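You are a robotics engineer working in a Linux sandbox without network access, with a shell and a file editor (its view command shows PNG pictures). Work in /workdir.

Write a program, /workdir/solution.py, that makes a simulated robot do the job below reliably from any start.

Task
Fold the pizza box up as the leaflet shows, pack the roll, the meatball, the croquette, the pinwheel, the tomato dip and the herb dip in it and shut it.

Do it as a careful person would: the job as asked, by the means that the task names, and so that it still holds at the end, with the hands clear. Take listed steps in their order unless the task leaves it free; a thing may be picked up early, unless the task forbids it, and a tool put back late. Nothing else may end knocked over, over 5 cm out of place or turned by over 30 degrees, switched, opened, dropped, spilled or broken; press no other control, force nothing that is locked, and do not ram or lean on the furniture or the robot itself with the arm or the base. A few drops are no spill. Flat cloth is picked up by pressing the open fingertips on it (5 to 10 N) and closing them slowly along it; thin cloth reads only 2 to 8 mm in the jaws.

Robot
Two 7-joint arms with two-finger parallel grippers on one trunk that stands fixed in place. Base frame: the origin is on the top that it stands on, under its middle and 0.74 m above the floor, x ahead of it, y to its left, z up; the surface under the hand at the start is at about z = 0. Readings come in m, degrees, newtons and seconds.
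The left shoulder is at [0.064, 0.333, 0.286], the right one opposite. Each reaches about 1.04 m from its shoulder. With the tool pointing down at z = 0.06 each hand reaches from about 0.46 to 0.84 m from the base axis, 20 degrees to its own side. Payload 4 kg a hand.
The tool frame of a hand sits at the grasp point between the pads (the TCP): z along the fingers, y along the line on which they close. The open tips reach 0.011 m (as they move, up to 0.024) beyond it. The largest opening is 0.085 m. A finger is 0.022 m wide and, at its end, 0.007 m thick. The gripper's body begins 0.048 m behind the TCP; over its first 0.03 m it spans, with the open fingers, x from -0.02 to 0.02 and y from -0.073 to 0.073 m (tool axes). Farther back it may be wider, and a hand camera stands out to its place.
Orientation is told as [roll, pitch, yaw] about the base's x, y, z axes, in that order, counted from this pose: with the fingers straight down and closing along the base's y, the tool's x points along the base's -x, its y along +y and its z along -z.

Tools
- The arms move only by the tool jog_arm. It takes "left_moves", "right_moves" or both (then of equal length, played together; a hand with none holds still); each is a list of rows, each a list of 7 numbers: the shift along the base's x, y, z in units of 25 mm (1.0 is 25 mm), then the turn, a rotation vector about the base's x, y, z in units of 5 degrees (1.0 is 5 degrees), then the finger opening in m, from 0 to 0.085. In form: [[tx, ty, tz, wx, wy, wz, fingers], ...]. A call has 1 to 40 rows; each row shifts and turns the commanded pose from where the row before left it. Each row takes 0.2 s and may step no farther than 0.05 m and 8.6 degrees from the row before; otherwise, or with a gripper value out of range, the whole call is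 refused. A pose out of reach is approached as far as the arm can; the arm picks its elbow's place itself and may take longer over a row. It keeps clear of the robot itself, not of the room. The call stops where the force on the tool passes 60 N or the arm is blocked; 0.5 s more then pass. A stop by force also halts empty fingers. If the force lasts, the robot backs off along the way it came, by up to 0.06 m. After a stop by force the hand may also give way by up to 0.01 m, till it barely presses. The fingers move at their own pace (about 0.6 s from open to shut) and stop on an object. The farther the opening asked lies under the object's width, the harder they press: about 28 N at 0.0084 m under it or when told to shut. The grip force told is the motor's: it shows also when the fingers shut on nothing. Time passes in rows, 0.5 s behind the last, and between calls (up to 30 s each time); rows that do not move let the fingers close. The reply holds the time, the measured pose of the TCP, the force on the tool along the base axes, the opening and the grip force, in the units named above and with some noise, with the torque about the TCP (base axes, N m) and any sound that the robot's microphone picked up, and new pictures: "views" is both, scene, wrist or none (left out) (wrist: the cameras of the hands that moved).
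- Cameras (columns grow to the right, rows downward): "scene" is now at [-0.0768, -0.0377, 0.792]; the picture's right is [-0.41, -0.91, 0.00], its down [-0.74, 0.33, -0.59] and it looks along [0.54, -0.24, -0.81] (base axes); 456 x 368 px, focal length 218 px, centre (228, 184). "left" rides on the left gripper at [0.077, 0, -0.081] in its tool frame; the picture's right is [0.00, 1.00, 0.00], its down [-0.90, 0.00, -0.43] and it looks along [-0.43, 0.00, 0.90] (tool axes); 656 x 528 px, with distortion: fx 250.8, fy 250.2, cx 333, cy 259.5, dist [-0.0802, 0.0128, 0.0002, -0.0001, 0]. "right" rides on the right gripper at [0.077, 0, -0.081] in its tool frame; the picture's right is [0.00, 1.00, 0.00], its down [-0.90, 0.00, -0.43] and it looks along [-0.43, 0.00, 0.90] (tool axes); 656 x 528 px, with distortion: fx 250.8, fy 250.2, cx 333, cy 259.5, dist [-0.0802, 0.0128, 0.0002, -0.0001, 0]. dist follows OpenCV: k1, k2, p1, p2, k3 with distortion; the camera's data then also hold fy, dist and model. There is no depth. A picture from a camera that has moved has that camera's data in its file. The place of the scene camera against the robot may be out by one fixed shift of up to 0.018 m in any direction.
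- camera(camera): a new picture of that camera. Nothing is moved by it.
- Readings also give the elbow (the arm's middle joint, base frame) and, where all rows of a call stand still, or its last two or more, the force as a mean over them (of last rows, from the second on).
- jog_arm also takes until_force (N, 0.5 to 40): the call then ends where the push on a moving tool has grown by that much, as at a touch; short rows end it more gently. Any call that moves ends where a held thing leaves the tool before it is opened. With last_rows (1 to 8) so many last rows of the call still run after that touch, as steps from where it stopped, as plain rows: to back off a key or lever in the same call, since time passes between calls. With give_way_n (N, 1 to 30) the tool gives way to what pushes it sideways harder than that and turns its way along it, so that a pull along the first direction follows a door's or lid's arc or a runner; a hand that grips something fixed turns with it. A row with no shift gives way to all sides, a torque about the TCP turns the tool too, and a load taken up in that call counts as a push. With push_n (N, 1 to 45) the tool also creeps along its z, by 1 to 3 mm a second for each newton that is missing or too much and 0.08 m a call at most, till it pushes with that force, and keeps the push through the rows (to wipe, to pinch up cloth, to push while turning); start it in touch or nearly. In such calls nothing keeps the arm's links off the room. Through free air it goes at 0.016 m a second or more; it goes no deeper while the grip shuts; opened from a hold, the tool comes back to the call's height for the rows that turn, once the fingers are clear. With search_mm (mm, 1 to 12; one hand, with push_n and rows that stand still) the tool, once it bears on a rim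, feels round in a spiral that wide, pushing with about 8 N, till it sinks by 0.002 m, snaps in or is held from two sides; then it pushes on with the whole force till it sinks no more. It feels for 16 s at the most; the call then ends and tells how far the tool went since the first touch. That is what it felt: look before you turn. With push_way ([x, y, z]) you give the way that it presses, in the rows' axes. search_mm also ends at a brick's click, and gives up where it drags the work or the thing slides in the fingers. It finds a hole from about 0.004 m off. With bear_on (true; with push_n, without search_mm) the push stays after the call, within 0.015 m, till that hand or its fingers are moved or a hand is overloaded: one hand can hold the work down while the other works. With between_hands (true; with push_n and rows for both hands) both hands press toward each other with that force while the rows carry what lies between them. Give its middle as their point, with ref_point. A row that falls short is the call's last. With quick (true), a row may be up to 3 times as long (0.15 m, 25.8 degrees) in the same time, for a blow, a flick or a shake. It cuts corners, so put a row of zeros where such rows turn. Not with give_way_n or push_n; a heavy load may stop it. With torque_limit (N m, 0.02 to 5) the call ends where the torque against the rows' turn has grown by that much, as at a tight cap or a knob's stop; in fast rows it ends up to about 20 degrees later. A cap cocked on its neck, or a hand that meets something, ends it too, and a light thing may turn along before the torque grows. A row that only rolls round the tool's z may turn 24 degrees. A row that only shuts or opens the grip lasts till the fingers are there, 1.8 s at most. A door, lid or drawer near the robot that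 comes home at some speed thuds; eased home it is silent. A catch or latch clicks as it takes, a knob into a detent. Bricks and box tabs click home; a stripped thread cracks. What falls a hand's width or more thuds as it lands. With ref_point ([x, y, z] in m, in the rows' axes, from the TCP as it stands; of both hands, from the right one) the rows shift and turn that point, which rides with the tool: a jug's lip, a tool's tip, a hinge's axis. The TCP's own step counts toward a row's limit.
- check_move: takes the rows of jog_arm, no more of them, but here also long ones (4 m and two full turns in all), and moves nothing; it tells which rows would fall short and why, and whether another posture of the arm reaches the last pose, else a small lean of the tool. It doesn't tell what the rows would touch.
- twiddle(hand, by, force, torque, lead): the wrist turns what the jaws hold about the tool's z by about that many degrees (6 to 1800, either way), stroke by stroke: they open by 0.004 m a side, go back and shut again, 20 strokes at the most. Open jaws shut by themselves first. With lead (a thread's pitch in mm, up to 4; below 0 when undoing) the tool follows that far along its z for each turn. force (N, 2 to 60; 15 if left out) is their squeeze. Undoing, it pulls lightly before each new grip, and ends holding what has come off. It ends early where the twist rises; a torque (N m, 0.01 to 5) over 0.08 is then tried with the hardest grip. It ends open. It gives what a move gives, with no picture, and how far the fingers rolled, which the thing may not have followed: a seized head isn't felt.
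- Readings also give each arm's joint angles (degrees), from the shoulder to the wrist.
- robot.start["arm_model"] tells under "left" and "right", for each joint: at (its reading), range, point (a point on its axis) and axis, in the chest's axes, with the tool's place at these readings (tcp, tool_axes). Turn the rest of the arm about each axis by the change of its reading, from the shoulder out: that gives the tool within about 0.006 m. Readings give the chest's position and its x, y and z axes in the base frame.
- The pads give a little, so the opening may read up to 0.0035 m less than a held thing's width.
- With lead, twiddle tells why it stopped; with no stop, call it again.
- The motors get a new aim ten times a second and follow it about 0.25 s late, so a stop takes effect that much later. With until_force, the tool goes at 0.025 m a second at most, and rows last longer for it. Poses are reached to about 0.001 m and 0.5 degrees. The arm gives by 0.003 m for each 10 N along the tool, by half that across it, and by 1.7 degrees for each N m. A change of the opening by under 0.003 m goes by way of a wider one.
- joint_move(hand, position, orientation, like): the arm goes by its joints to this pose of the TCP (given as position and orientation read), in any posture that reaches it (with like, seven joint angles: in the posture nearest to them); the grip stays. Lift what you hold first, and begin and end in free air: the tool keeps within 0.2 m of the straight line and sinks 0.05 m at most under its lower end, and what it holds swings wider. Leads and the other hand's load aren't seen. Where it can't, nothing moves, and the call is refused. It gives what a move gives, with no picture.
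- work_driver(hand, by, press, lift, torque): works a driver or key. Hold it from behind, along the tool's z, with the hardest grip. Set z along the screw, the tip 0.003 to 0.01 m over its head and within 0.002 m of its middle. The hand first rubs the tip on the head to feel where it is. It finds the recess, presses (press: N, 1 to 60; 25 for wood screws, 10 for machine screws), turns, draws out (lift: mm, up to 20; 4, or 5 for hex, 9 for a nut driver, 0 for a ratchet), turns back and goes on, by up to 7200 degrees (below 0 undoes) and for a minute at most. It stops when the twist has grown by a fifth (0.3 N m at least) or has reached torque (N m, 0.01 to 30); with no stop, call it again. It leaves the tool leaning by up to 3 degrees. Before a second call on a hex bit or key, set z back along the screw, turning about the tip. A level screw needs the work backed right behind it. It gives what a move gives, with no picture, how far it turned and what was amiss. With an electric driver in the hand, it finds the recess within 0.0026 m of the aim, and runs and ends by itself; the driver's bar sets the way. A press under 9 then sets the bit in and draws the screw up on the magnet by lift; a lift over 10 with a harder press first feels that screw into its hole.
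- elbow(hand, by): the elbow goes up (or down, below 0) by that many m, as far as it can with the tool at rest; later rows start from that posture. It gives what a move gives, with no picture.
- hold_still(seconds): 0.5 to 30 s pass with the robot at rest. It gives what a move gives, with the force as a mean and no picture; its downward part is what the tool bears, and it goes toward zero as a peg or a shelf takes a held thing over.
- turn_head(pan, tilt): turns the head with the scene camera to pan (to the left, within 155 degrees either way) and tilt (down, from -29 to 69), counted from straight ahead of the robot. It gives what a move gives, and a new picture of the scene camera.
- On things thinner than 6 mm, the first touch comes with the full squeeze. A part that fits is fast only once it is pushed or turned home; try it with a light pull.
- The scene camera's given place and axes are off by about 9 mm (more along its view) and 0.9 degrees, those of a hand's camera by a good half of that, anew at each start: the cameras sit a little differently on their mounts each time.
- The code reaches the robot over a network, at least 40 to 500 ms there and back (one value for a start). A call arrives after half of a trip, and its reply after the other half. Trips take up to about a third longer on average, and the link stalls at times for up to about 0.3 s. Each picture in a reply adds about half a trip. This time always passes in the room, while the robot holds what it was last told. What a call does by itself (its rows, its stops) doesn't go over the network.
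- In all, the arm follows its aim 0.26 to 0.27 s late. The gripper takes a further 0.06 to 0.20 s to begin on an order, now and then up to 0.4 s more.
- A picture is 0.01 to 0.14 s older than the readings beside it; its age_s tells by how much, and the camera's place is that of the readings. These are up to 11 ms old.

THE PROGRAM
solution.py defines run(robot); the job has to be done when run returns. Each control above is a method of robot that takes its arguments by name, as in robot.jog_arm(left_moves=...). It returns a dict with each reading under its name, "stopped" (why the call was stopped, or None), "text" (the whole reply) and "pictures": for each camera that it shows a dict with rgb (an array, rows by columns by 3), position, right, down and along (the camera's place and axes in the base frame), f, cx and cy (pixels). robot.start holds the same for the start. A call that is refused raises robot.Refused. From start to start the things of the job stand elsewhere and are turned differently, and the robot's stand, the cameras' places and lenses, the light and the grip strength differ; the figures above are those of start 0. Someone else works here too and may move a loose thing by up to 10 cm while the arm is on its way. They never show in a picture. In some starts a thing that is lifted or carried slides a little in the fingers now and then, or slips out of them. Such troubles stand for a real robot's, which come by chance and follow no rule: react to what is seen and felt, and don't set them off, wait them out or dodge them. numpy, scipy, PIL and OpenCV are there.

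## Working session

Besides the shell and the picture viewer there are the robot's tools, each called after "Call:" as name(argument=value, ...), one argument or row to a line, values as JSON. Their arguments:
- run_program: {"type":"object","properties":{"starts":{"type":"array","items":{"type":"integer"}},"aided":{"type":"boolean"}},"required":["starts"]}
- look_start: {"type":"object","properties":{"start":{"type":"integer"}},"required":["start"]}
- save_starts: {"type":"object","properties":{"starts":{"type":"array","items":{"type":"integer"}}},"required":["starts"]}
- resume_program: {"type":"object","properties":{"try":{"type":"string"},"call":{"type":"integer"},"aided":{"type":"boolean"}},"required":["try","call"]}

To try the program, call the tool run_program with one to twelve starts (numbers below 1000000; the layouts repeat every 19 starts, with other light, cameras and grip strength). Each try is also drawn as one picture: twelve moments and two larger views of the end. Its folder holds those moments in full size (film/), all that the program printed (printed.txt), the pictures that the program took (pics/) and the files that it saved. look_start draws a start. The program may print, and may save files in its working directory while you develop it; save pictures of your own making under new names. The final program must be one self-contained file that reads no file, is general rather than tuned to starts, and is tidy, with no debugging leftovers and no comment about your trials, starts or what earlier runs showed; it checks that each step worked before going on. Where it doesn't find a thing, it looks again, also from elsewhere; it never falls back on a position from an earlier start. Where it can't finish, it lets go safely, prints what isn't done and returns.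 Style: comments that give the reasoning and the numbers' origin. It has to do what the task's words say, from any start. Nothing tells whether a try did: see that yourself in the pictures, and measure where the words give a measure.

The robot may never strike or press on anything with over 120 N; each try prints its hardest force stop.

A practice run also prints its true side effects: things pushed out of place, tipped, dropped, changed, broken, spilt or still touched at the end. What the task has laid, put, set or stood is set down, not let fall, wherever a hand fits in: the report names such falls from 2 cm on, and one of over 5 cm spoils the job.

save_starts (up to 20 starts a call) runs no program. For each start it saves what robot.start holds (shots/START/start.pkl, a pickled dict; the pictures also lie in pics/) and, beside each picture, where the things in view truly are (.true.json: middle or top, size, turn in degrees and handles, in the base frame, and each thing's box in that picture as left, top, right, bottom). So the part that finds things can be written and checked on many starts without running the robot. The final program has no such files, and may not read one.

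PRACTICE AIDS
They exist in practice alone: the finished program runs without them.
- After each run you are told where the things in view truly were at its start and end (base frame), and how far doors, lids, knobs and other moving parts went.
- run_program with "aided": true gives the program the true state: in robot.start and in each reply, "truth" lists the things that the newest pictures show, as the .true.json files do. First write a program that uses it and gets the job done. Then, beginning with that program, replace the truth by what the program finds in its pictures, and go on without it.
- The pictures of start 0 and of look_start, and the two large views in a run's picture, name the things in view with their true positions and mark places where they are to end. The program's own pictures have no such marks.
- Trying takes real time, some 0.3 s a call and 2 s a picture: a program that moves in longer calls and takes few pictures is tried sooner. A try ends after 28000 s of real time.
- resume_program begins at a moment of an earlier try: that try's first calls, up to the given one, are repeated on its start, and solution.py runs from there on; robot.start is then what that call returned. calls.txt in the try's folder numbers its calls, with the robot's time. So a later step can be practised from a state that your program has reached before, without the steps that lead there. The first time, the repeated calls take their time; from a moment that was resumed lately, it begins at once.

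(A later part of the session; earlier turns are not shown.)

```bash
cd /workdir && ls && wc -l src/* dev/* && cat mk.sh last.py off.py
```

```text
__pycache__
dev
g.py
geo.py
k0.py
last.py
maps.py
mk.sh
off.py
pics
runs
shots
solution.py
src
start0
tab.py
  123 src/a_geometry.py
  219 src/b_arms.py
  277 src/e_job.py
   26 dev/e1.py
   27 dev/e2.py
   16 dev/e3.py
   20 dev/e4.py
   19 dev/e5.py
   41 dev/e6.py
   21 dev/e7.py
   45 dev/e8.py
   78 dev/harness.py
  118 dev/lib.py
   32 dev/x.py
 1062 total
#!/bin/bash
cd /workdir; python3 - "$@" <<'P'
import sys,pickle,glob,zlib
a=sys.argv[1:]; r=None
if len(a)>1: r=zlib.compress(pickle.load(open(glob.glob(f'runs/{a[1]}*/**/hist.pkl',recursive=True)[0],'rb'))[int(a[2])])
open('solution.py','w').write(''.join(open(f).read() for f in sorted(glob.glob('src/*.py')))+f'RESUME={r!r}\n'+open('dev/harness.py').read()+open(a[0]).read())
P
python3 -m py_compile solution.py
import glob,sys,os,cv2,numpy as np
d=sorted(glob.glob('/workdir/runs/*'),key=lambda p:int(os.path.basename(p).split('_')[0]))[-1]
print(d)
for f in glob.glob(d+'/**/log.txt',recursive=True): print(''.join(l for l in open(f) if (l[0]!='.' and not l.startswith(('==== leg','plan')) and ' press ' not in l and 'LOOK  ' not in l) or 'x' in sys.argv))
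if os.path.exists(d+'/printed.txt'): print(open(d+'/printed.txt').read()[-300:])
fs=sorted(glob.glob(d+'/**/v[0-9]*.png',recursive=True))
if fs:
    ims=[]
    for f in ([f for f in fs if any(f'v{int(n):03d}' in f for n in sys.argv[1:] if n.isdigit())] or fs[-6:]):
        im=cv2.imread(f)
        if 'scene' not in f: im=im[:430]
        im=cv2.resize(im,(492,322),interpolation=cv2.INTER_AREA); im=(255*(im/255.)**.7).astype(np.uint8)
        cv2.putText(im,os.path.basename(f)[1:-4],(5,315),0,.6,(0,255,255),2); ims.append(im)
    while len(ims)%3: ims.append(ims[0]*0)
    cv2.imwrite('/workdir/pics/last.png',np.vstack([np.hstack(ims[i:i+3]) for i in range(0,len(ims),3)]))
import glob,pickle,types,sys
exec(''.join(open(f).read() for f in sorted(glob.glob('/workdir/src/*.py'))))
np.set_printoptions(precision=1,suppress=True,linewidth=200)
def note(*a): pass
def fake(n):
    return types.SimpleNamespace(start=pickle.load(open(f'/workdir/shots/{n}/start.pkl','rb')),Refused=Exception)
```

```bash
cd /workdir && cat src/a_geometry.py src/b_arms.py
```

```text
"""Fold a pizza box from its flat blank, pack six things in it and shut it.

Lengths are in mm, angles in degrees and forces in N throughout.
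"""
import itertools
import re
from collections import namedtuple

import cv2
import numpy as np
from scipy import ndimage
from scipy.optimize import least_squares
from scipy.spatial.transform import Rotation


class Failed(Exception):
    """A step did not work."""


# ---------------------------------------------------------------- geometry

HANDS = ("left", "right")
OTHER = {"left": "right", "right": "left"}
OPEN = 85.0

# tip: the point midway between the fingertips' ends; R: the tool's axes; w: the opening.
Pose = namedtuple("Pose", "tip R w")


def vec(*values):
    return np.array(values, float)


X, Y, Z = np.eye(3)


def sind(angle):
    return np.sin(np.radians(angle))


def cosd(angle):
    return np.cos(np.radians(angle))


def norm(v):
    return np.linalg.norm(v, axis=-1)


def unit(v):
    return v / np.maximum(norm(v), 1e-9)[..., None]


def wrap(angle):
    return (angle + 180) % 360 - 180


def azimuth(v):
    return np.degrees(np.arctan2(v[1], v[0]))


def turn(axis, angle=1.0):
    return Rotation.from_rotvec(np.asarray(axis, float) * angle, degrees=True).as_matrix()


def turn_between(first, second):
    return Rotation.from_matrix(second @ first.T).as_rotvec(degrees=True)


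def down(camera, lean=0.0, toward=0.0):
    """Fingers down, the camera on the side `camera`, the wrist leaning to the side `toward`."""
    return turn(turn(Z, toward) @ Y, lean) @ turn(Z, camera) @ np.diag([1.0, -1.0, -1.0])


def tip_reach(w):
    """Fingertips beyond the TCP: 11 open, 24 shut, on the arc of a 57.5 mm link."""
    return np.sqrt(57.5 ** 2 - (w / 2 - 5.5) ** 2) - 33.0


def tcp_of(pose):
    return pose.tip - pose.R[:, 2] * tip_reach(pose.w)


def with_opening(pose, w):
    """The same TCP with another opening."""
    return Pose(tcp_of(pose) + pose.R[:, 2] * tip_reach(w), pose.R, w)


def shifted(pose, by):
    return pose._replace(tip=pose.tip + by)


def at_height(pose, z):
    return shifted(pose, Z * (z - pose.tip[2]))


def blend(a, b, t):
    return Pose(a.tip + (b.tip - a.tip) * t, turn(turn_between(a.R, b.R), t) @ a.R, a.w + (b.w - a.w) * t)


class Frame:
    """A frame turned about the vertical."""

    def __init__(self, origin, yaw):
        self.origin = vec(*origin, 0)[:3]
        self.yaw = wrap(yaw)
        self.R = turn(Z, yaw)

    def point(self, local):
        return np.asarray(local, float) @ self.R.T + self.origin

    def local(self, point):
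        return (np.asarray(point, float) - self.origin) @ self.R

    def pose(self, tip, R, w=0.0):
        return Pose(self.point(tip), self.R @ R, w)

    def local_pose(self, pose):
        return Pose(self.local(pose.tip), self.R.T @ pose.R, pose.w)

    def child(self, origin, yaw):
        return Frame(self.point(vec(*origin, 0)[:3]), self.yaw + yaw)


# ---------------------------------------------------------------- the arms

# From robot.start["arm_model"] with all joints at zero: a ball shoulder, an elbow and a ball wrist.
UPPER_ARM, FOREARM, WRIST_TO_TCP = 420.8, 314.3, 309.5
SIDE = {"left": 1, "right": -1}
SHOULDER = {hand: vec(60, 330 * SIDE[hand], 285.8) for hand in HANDS}
JOINT_LIMITS = vec(175, 126, 175, 145, 175, 117, 175)

# Balls that cover a hand, as seen by the other hand's camera:
# x, y, the share of the opening that adds to y, z from the TCP when shut, radius.
FINGER_BALLS = np.array([(0, 4, .5, 13, 11), (0, 5, .5, -6, 13), (0, 16, .5, -26, 17),
                         (0, 34, .27, -45, 17), (0, 48, .1, -64, 16)])
HAND_BALLS = np.vstack([FINGER_BALLS, FINGER_BALLS * vec(1, -1, -1, 1, 1),
                        [(0, 0, 0, -68, 30), (0, 0, 0, -100, 41), (77, 0, 0, -92, 30), (55, 0, 0, -125, 25)],
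                        [(0, 0, 0, z, 46) for z in (-140, -182, -225, -267, -WRIST_TO_TCP)]])
FOREARM_SHARES = np.linspace(0, 6 / 7, 7)
UPPER_ARM_SHARES = np.linspace(.4, .88, 5)
RADII = np.r_[HAND_BALLS[:, 4], [48] * len(FOREARM_SHARES), [52] * len(UPPER_ARM_SHARES)]

# Balls (x, y, z, radius) that cover the arms' feet, the head's post with its foot, and the head.
BODY = np.array([(60, 330 * s, z, r) for s in (1, -1)
                 for z, r in ((0, 50), (45, 50), (90, 50), (135, 50), (180, 50), (230, 55), (286, 66))]
                + [(0, 0, 0, 57), (0, 0, 45, 57), (0, 0, 85, 50), (58, 0, 103, 30), (-100, 0, 790, 100)]
                + [(-5 - .14 * h, 0, 100 + h, 30) for h in range(0, 640, 40)], float)


def postures(hand, poses):
    """Joint angles, covering balls and spare reach for each pose, with the elbow straight up."""
    R = np.array([p.R for p in poses])
    w = np.array([p.w for p in poses], float)
    tool = R[:, :, 2]
    tcp = np.array([p.tip for p in poses]) - tool * tip_reach(w)[:, None]
    shoulder, side = SHOULDER[hand], SIDE[hand]
    wrist = tcp - WRIST_TO_TCP * tool
    span, line = norm(wrist - shoulder), unit(wrist - shoulder)
    along = (UPPER_ARM ** 2 - FOREARM ** 2 + span ** 2) / (2 * span)
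    off = np.sqrt(np.maximum(UPPER_ARM ** 2 - along ** 2, 1))
    elbow = shoulder + along[:, None] * line + off[:, None] * unit(Z - line * line[:, 2:])
    upper, fore = unit(elbow - shoulder), unit(wrist - elbow)
    hinge = unit(np.cross(Z, line))
    wrist_hinge = unit(np.cross(fore, tool))

    def angle(a, b, axis):
        return np.degrees(np.arctan2((np.cross(a, b) * axis).sum(-1), (a * b).sum(-1)))

    joints = np.stack([-side * angle(Y, hinge, Z), angle(Z, upper, hinge), 0 * span, angle(upper, fore, hinge),
                       side * angle(hinge, wrist_hinge, fore), angle(fore, tool, wrist_hinge),
                       side * angle(wrist_hinge, -R[:, :, 1], tool)], -1)
    x, y, share, z, _ = HAND_BALLS.T
    pulled_back = (tip_reach(0) - tip_reach(w))[:, None] * np.abs(2 * share)
    local = np.stack(np.broadcast_arrays(x, y + share * w[:, None], z - pulled_back), -1)
    balls = np.concatenate([tcp[:, None] + local @ R.transpose(0, 2, 1),
                            elbow[:, None] + FOREARM_SHARES[:, None] * (wrist - elbow)[:, None],
                            shoulder + UPPER_ARM_SHARES[:, None] * (elbow - shoulder)[:, None]], 1)
    return joints, balls, UPPER_ARM + FOREARM - span


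def pose_at(hand, joints, w):
    """Forward kinematics."""
    side, q = SIDE[hand], joints
    upper = Rotation.from_euler("ZY", [-side * q[0], q[1]], degrees=True).as_matrix()
    fore = upper @ Rotation.from_euler("ZY", [side * q[2], q[3]], degrees=True).as_matrix()
    tool = fore @ Rotation.from_euler("ZYZ", [side * q[4], q[5], side * q[6] + 180], degrees=True).as_matrix()
    wrist = SHOULDER[hand] + UPPER_ARM * upper[:, 2] + FOREARM * fore[:, 2]
    return Pose(wrist + (WRIST_TO_TCP + tip_reach(w)) * tool[:, 2], tool, w)


def gaps(balls, obstacles):
    """For each posture's balls, the smallest gap to the obstacle balls (x, y, z, radius)."""
    centres = obstacles[:, :3]
    squares = (balls ** 2).sum(-1)[..., None] + (centres ** 2).sum(-1) - 2 * balls @ centres.T
    return (np.sqrt(np.maximum(squares, 0)) - obstacles[:, 3] - RADII[:, None]).min((-1, -2))


def arm_balls(hand, poses):
    """The room that an arm takes up in these poses, as obstacle balls."""
    balls = postures(hand, poses)[1]
    return np.c_[balls.reshape(-1, 3), np.tile(RADII, len(poses))]


class Arms:
    """Moves the two arms and keeps track of the poses that they were told."""

    carrying = False

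    def __init__(self, robot):
        self.robot = robot
        self.reply = robot.start
        self.told = {hand: self.measured(hand)._replace(w=OPEN) for hand in HANDS}
        # Walls may stand close by: the links stay in this box, which grows only
        # toward places where things of the job are seen to lie.
        self.room = np.array([(-200.0, -510.0), (620.0, 510.0)])
        self.obstacles = np.zeros((0, 4))

    def measured(self, hand):
        R = Rotation.from_euler("xyz", self.reply[hand + "_orientation"], degrees=True).as_matrix() @ down(180)
        w = self.reply[hand + "_width"] * 1000
        return Pose(np.array(self.reply[hand + "_position"]) * 1000 + R[:, 2] * tip_reach(w), R, w)

    def joints(self, hand):
        return np.array(self.reply[hand + "_joint angles"])

    def force(self, hand):
        return np.array(self.reply[hand + "_contact_force"])

    def ease(self, hand, poses, avoid=None, bent=12):
        """For each pose the smallest margin, mm or about as many degrees, to any limit or obstacle."""
        joints, balls, spare = postures(hand, poses)
        margins = (JOINT_LIMITS - np.abs(joints) - vec(5, 5, 5, 1, 10, 2, 12)) * vec(1, 1, 1, 4, 1, 2, 1)
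        obstacles = np.vstack([BODY, self.obstacles] + ([] if avoid is None else [avoid]))
        walls = np.minimum(balls[..., :2] - self.room[0], self.room[1] - balls[..., :2]).min(-1) - RADII
        # A nearly straight wrist or elbow makes the joints race.
        return np.min([margins.min(1), 2 * (joints[:, 5] - bent), spare - 12, gaps(balls, obstacles), walls.min(1)], 0)

    def play(self, paths, **options):
        """Go through one pose a row with each hand named. Returns False if the call was stopped."""
        first, count = 0, max(len(path) for path in paths.values())
        while first < count:
            moves = {}
            for hand, path in paths.items():
                rows = moves[hand + "_moves"] = []
                for index in range(first, min(count, first + 40)):
                    last, pose = self.told[hand], path[min(index, len(path) - 1)]
                    rows.append(np.r_[(tcp_of(pose) - tcp_of(last)) / 25, turn_between(last.R, pose.R) / 5,
                                      np.clip(pose.w, 0, OPEN) / 1000].tolist())
                    self.told[hand] = pose
            self.reply = self.robot.jog_arm(**moves, **options)
            stopped, short = self.reply["stopped"], "out of reach" in self.reply["text"]
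            if not stopped and not short:
                first += 40
                continue
            for hand in paths:
                self.told[hand] = with_opening(self.measured(hand), self.told[hand].w)
            if short:
                raise Failed("a pose was out of reach")
            # Card that both fingers touched counts as held, so leaving it ends a call too.
            if "left the tool" not in stopped or self.carrying:
                return False
            first += int(re.search(r"row (\d+)", stopped + " row 40").group(1))
            first = min(first, count - 1)
        return True

    def move(self, hand, *poses, pace=25.0, rest=0):
        """Straight lines that start and end gently, at up to `pace` mm a row."""
        path, last = [], self.told[hand]
        for pose in poses:
            length, angle = norm(pose.tip - last.tip), norm(turn_between(last.R, pose.R))
            count = int(max(1.5 * length / pace, angle / 5, np.sqrt(length / 1.5), np.sqrt(angle))) + 1
            path += [blend(last, pose, t * t * (3 - 2 * t)) for t in np.arange(1, count + 1) / count]
            last = pose
        self.finish({hand: path + path[-1:] * rest})

    def trace(self, hand, poses, pace=5.0, rest=2):
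        """Through the poses at an even pace, for work in contact."""
        self.trace_both({hand: poses}, pace, rest)

    def trace_both(self, routes, pace=5.0, rest=2):
        paths = {hand: [self.told[hand]] for hand in routes}
        for poses in zip(*routes.values()):
            legs = [(path[-1], pose) for path, pose in zip(paths.values(), poses)]
            count = int(max(max(norm(b.tip - a.tip) / pace, norm(turn_between(a.R, b.R)) / 4) for a, b in legs)) + 1
            for path, (a, b) in zip(paths.values(), legs):
                path += [blend(a, b, t) for t in np.arange(1, count + 1) / count]
        self.finish({hand: path[1:] + path[-1:] * rest for hand, path in paths.items()})

    def finish(self, paths):
        if not self.play(paths):
            raise Failed("a move was stopped: %s" % self.reply["stopped"])

    def grip(self, hand, w):
        """Set the opening with the TCP at rest; returns the opening reached."""
        self.finish({hand: [with_opening(self.told[hand], w)] * 3})
        return self.measured(hand).w

    def swing(self, hand, pose):
        """A move by the joints, which ends with the elbow straight up."""
        orientation = Rotation.from_matrix(pose.R @ down(180).T).as_euler("xyz", degrees=True)
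        self.reply = self.robot.joint_move(hand=hand, position=(tcp_of(pose) / 1000).tolist(),
                                           orientation=orientation.tolist(),
                                           like=postures(hand, [pose])[0][0].tolist())
        self.told[hand] = pose
        if self.reply["stopped"]:
            self.told[hand] = self.measured(hand)._replace(w=pose.w)
            raise Failed("a move was stopped: %s" % self.reply["stopped"])

    def way_margin(self, hand, stops, floor, avoid):
        """The smallest margin along joint moves through these poses."""
        joints = postures(hand, stops)[0]
        poses = [pose_at(hand, a + (b - a) * t, stops[0].w) for a, b in zip(joints, joints[1:])
                 for t in np.linspace(0, 1, int(np.max(np.abs(b - a) / vec(3, 3, 3, 3, 6, 5, 15))) + 3)[1:]]
        return min(self.ease(hand, poses, avoid, -90).min(), min(pose.tip[2] for pose in poses) - floor + 20)

    def travel(self, hand, goal, floor, avoid=None):
        """Go through free air to the goal with the fingertips over `floor`, clear of the other arm."""
        start = self.told[hand]
        goal = goal._replace(w=start.w)
        other = arm_balls(OTHER[hand], [self.told[OTHER[hand]]])
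        avoid = other if avoid is None else np.vstack([other, avoid])
        wanted = min(12, self.ease(hand, [start, goal], avoid).min() - 3)
        random = np.random.default_rng(0)
        best_margin, best = -np.inf, None
        for attempt in range(400):
            # First the direct way, then ever wider detours from both of its ends.
            spread = min(15 + 4 * attempt, 170)
            detours = [shifted(pose, random.normal(0, spread, 3) * vec(1, 1, 0) + Z * random.uniform(0, 1.5 * spread))
                       for pose in (start, goal)] if attempt else []
            if detours and self.ease(hand, detours, avoid).min() < wanted:
                continue
            margin = self.way_margin(hand, [start] + detours + [goal], floor, avoid)
            if margin > best_margin:
                best_margin, best = margin, detours + [goal]
            if margin >= wanted:
                break
        if best_margin < min(wanted, 0):
            raise Failed("no free way for the %s arm" % hand)
        for pose in best:
            self.swing(hand, pose)
```

```bash
cd /workdir && cat src/e_job.py
```

```text
# ---------------------------------------------------------------- the job

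CARD = 3.0
HOVER = 75.0


def crease(box, name, along=0.0):
    """A frame on a crease: x points out over the flat panel, y runs along the crease."""
    origin, yaw = {"left side": ((-96.5, 0), 180), "right side": ((96.5, 0), 0),
                   "front wall": ((0, -78.2), -90), "back wall": ((0, 74.7), 90),
                   "left wing": ((-92, 198), 180), "right wing": ((92, 198), 0),
                   "flap": ((0, 257.6), 90)}[name]
    return box.child(origin, yaw).child((0, along), 0)


def pusher(frame, camera, out, z, lean=2.0):
    """Shut fingers whose leading lower edge lies `out` from the crease and `z` over the table."""
    return frame.pose(vec(out, 0, z) + turn(Y, lean) @ X * 11, down(camera, lean))


class Job:
    def __init__(self, robot):
        self.robot = robot
        self.arms = Arms(robot)
        self.box = None
        self.holder = None
        self.table = 0.0
        self.floor = HOVER

    def rise(self, hand, z=None):
        pose = self.arms.told[hand]
        z = z or self.floor
        if pose.tip[2] < z - 1:
            self.arms.move(hand, at_height(pose, z))
        if self.holder == hand:
            self.holder = None

    def make_way(self, hand, poses):
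        """Take this hand aside if the other one needs the room for these poses."""
        arms = self.arms
        swept = arm_balls(OTHER[hand], poses + [at_height(p, max(self.floor, p.tip[2])) for p in poses])
        if gaps(postures(hand, [arms.told[hand]])[1], swept)[0] > 35:
            return
        self.rise(hand)
        swept = np.vstack([swept, arm_balls(OTHER[hand], [arms.told[OTHER[hand]]])])
        places = [Frame(SHOULDER[hand][:2], yaw).pose((r, 0, z), down(camera), arms.told[hand].w)
                  for yaw in range(-90, 91, 10) for r in (270, 340, 410, 480) for z in self.floor + vec(30, 110, 200)
                  for camera in (-120, -60, 0, 60, 120)]
        joints, balls, _ = postures(hand, places)
        merit = (np.minimum(np.minimum(gaps(balls, swept) - 45, arms.ease(hand, places)), 15)
                 - np.abs(joints - arms.joints(hand)).max(1) / 20)
        arms.travel(hand, places[np.argmax(merit)], self.floor)

    def approach(self, hand, pose):
        """Bring a hand to hover over a pose."""
        self.rise(hand)
        if abs(self.arms.told[hand].w - pose.w) > 1:
            self.arms.move(hand, self.arms.told[hand]._replace(w=pose.w), rest=2)
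        self.arms.travel(hand, at_height(pose, max(self.floor, pose.tip[2])), self.floor)

    def hold_poses(self, box, spots):
        poses = []
        for u, v in spots:
            for lean, toward, camera in itertools.product((12, 25, 36), range(0, 360, 30), (0, 180)):
                R = down(toward + camera, lean, toward)
                poses.append(box.pose((u, v, CARD + 11 * sind(lean)), R))
        return poses

    def plan(self, box, variants, spots, keep=True):
        """Choose the working hand, a variant (key -> poses) and where the other hand holds."""
        arms, holds = self.arms, self.hold_poses(box, spots)
        options = []
        for hand in HANDS:
            other = OTHER[hand]
            hold_ease = None
            for key, poses in variants.items():
                poses = poses + [at_height(p, max(self.floor, p.tip[2])) for p in (poses[0], poses[-1])]
                ease = arms.ease(hand, poses).min()
                if ease < 0:
                    continue
                swept = arm_balls(hand, poses)
                if hold_ease is None:
                    hold_ease = np.minimum(arms.ease(other, holds),
                                           arms.ease(other, [at_height(p, self.floor) for p in holds]))
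                    usable = np.flatnonzero(hold_ease > 0)
                    hold_joints, hold_balls, _ = postures(other, holds)
                turn_cost = np.abs(postures(hand, poses[:1])[0][0] - arms.joints(hand)).max() / 90
                if keep and self.holder == other:
                    local = box.local(arms.told[other].tip)
                    if min(norm(local[:2] - spot) for spot in spots) < 12:
                        margin = min(ease, gaps(postures(other, [arms.told[other]])[1], swept)[0])
                        options.append((min(margin, 25) + 10 * (margin > 8) - turn_cost, margin, hand, key, None))
                if len(usable):
                    margin = np.minimum(np.minimum(gaps(hold_balls[usable], swept), hold_ease[usable]), ease)
                    merit = (np.minimum(margin, 25) - 10 * np.array([1 + holds[i].R[2, 2] for i in usable])
                             - np.abs(hold_joints[usable] - arms.joints(other)).max(1) / 180)
                    best = np.argmax(merit)
                    options.append((merit[best] - turn_cost, margin[best], hand, key, holds[usable[best]]))
        if not options:
            return -np.inf, None, None, None
        return max(options, key=lambda option: option[0])[1:]

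    def prepare(self, variants, spots):
        """Set one hand down on the card; returns the other hand and the variant that it can do."""
        margin, hand, key, hold = self.plan(self.box, variants, spots)
        note("plan", margin, hand, key, hold and self.box.local(hold.tip), hold and -self.box.R.T @ hold.R[:, 2] * 10)
        if margin < 0:
            raise Failed("the arms cannot reach this fold together")
        if hold is not None:
            arms, other = self.arms, OTHER[hand]
            self.rise(hand)
            self.make_way(hand, [hold])
            self.approach(other, hold)
            arms.move(other, shifted(hold, 4 * Z))
            self.press(other, hold, 44)
            self.holder = other
        return hand, key

    def press(self, hand, pose, force):
        """Press down at the pose with that force; the arm gives by 1 mm for each 2.5 to 4.5 N."""
        depth = force / 4.5
        for _ in range(4):
            self.arms.trace(hand, [shifted(pose, -depth * Z)], pace=4, rest=3)
            felt = self.arms.force(hand)[2]
            if felt > .85 * force:
                return
            depth += min((force - felt) / 2.8, 8)
        raise Failed("the hand met nothing to press on")

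    def lift_edge(self, hand, frame, camera, length, angle, bite):
        """Prise a flat panel up by friction on its 3 mm edge."""
        arms = self.arms
        arms.move(hand, pusher(frame, camera, length + 6, -.7))
        arc = [pusher(frame, camera, (length - bite) * cosd(a) - .5 * bite * sind(a), (length - .4 * bite) * sind(a) - .7)
               for a in np.linspace(0, angle, 8)]
        arms.trace(hand, arc[:1] * 3 + arc, pace=5, rest=0)
        arms.trace(hand, [pusher(frame, camera, length + 6, (length - 3) * sind(angle))], pace=8, rest=0)

    def fold_flat(self, name, length, low, spots, places, bite=9):
        rising = [((length - 4) * cosd(a) + 1.5 * sind(a), max(2, length * sind(a) - 10.5)) for a in range(18, 91, 8)]
        over = [(-.5 * length, length - 12.5), (-.68 * length, .5 * length), (9.5 - length, low)]
        variants = {}
        for along, camera in itertools.product(places, (0, 180)):
            frame = crease(self.box, name, along)
            variants[along, camera] = [pusher(frame, camera, *p) for p in ((length + 7, 0), rising[-1], over[-1])]
        hand, (along, camera) = self.prepare(variants, spots)
        self.approach(hand, variants[along, camera][0])
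        self.relocate(hand)
        frame = crease(self.box, name, along)
        self.lift_edge(hand, frame, camera, length, 55, bite)
        self.relocate(hand)
        frame = crease(self.box, name, along)
        self.arms.trace(hand, [pusher(frame, camera, *p) for p in [(length + 6, 3)] + rising + over], pace=7, rest=1)
        depth = 0
        while self.arms.measured(hand).tip[2] > low + .7 and self.arms.force(hand)[2] < 30 and depth < 16:
            depth += np.clip(self.arms.measured(hand).tip[2] - low, 1.5, 4)
            self.arms.trace(hand, [pusher(frame, camera, 9.5 - length, low - depth)], rest=3)
        self.relocate(hand)
        self.arms.trace(hand, [pusher(frame, camera, *p) for p in over[1::-1] + rising[:-4:-1]], pace=9, rest=0)
        self.rise(hand, length + 30)
        self.relocate(hand)

    def straighten(self, name, spots):
        def route(along, camera):
            return [pusher(crease(self.box, name, along), camera, out, 22) for out in (22, -2, 15)]

        hand, key = self.prepare({key: route(*key) for key in itertools.product((-30, 30), (0, 180))}, spots)
        self.approach(hand, route(*key)[0])
        self.arms.move(hand, *route(*key))
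        self.rise(hand)
        self.relocate(hand)

    def roll_over(self):
        def route(camera):
            frame = crease(self.box, "front wall")
            return [frame.pose((out + 7, 0, z), down(camera)) for out, z in
                    ((75, 45), (40, 62), (0, 70), (-26, 70), (-38, 58), (-38, 42), (-36, 33), (-33, 25), (-27, 20), (-35, 40), (-30, 66), (-10, 95))]

        self.floor = 100
        hand, camera = self.prepare({c: route(c) for c in (90, 270)}, [(u, v) for u in (-45, 0, 45) for v in (10, 30)])
        poses = route(camera)
        self.approach(hand, poses[0])
        self.arms.move(hand, poses[0])
        self.legs(hand, [poses[:5], poses[5:6], poses[6:7], poses[7:8], poses[8:9], poses[9:]])

    def carry_box(self, goal):
        start, arms = self.box, self.arms
        frames = [Frame(start.origin + (goal.origin - start.origin) * t, start.yaw + wrap(goal.yaw - start.yaw) * t)
                  for t in np.linspace(0, 1, 8)]
        routes = {(hand, camera): [frame.pose((0, -74.8, 15), down(camera)) for frame in frames]
                  for hand in HANDS for camera in (0, 180)}
        hand, camera = max(routes, key=lambda key: arms.ease(key[0], routes[key]).min())
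        route = routes[hand, camera]
        self.rise(OTHER[hand])
        self.make_way(OTHER[hand], route)
        self.approach(hand, route[0]._replace(w=34))
        arms.move(hand, route[0]._replace(w=34))
        arms.grip(hand, 0)
        arms.trace(hand, route, pace=10)
        arms.grip(hand, 26)
        self.rise(hand)
        self.relocate(hand)

    def raise_front(self):
        def hook(frame, camera, out, z, lean, w=50):
            return frame.pose(vec(out, 0, z) - turn(Y, lean) @ X * w / 2, down(camera, lean), w)

        def route(frame, camera):
            return ([hook(frame, camera, 88, 5, 30), hook(frame, camera, 66, 5, 30)]
                    + [hook(frame, camera, 66 * cosd(a) + 1.5 * sind(a), 1.5 + 62 * sind(a), min(30, (90 - a) * .5))
                       for a in range(10, 91, 10)])

        frame = crease(self.box, "front wall")
        variants = {(c, d): [pusher(frame, c, 92, 0), pusher(frame, c, 60, 30)] + route(frame, d)[::2]
                    for c in (0, 180) for d in (90, 270)}
        hand, (c, d) = self.prepare(variants, [(u, v) for u in (-45, 0, 45) for v in (10, 30)])
        self.approach(hand, variants[c, d][0])
        self.relocate(hand)
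        frame = crease(self.box, "front wall")
        self.lift_edge(hand, frame.child((42, 0), 0), c, 42.8, 55, 8)
        self.relocate(hand)
        self.approach(hand, route(frame, d)[0])
        self.relocate(hand)
        mark(self, "prised")
        poses = route(crease(self.box, "front wall"), d)
        self.arms.move(hand, poses[0])
        self.arms.trace(hand, poses, pace=8)
        true_look(self, hand)
        self.arms.trace(hand, poses[:3:-1], pace=9)
        self.rise(hand, 100)
        self.relocate(hand)

    def legs(self, hand, legs):
        for leg in legs:
            self.arms.trace(hand, leg, pace=6)
            true_look(self, hand)
            mark(self, "leg")

    def fold_ear(self, side, end, target):
        """side: -1 left, 1 right; end: -1 front, 1 back."""
        def stroke(camera, angles):
            hinge = vec(96.5 * side, 71.5 if end > 0 else -75, 7)
            poses = []
            for a in angles:
                along, outward = vec(-side * sind(a), end * cosd(a), 0), vec(side * cosd(a), end * sind(a), 0)
                half = 11 * abs(sind(a)) + 11.5 * abs(cosd(a))
                poses.append(self.box.pose(hinge + 33 * along + (half + 1.5) * outward, down(camera)))
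            return poses

        variants = {camera: stroke(camera, np.linspace(-55, target, 6)) for camera in (0, 90, 180, 270)}
        spots = [(u, v) for u in (-45, 0, 45) for v in (-25, 25) if u * side <= 0 or v * end < 0]
        hand, camera = self.prepare(variants, spots)
        self.approach(hand, variants[camera][0])
        self.relocate(hand)
        poses = stroke(camera, np.linspace(-55, target, 24))
        self.arms.move(hand, poses[0])
        self.arms.trace(hand, poses, pace=7)
        self.relocate(hand)
        self.arms.trace(hand, stroke(camera, np.linspace(target, 70, 10)), pace=9, rest=0)
        self.rise(hand)
        self.relocate(hand)

    def slide(self, hand, spot, camera, goal, w=70, depth=8, pace=8):
        start = self.box
        local = Pose(vec(*spot, CARD), down(camera), w)
        self.make_way(OTHER[hand], [start.pose(*local), goal.pose(*local)])
        self.approach(hand, start.pose(*local))
        self.arms.move(hand, shifted(start.pose(*local), 4 * Z))
        local = shifted(local, -depth * Z)
        frames = [Frame(start.origin + (goal.origin - start.origin) * t, start.yaw + wrap(goal.yaw - start.yaw) * t)
                  for t in np.linspace(0, 1, 10)]
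        self.arms.trace(hand, [frame.pose(*local) for frame in frames], pace=pace)
        self.rise(hand)
        self.relocate(hand)
        note("slid", start.local(self.box.origin), self.box.yaw - start.yaw, "of", start.local(goal.origin), goal.yaw - start.yaw)
```

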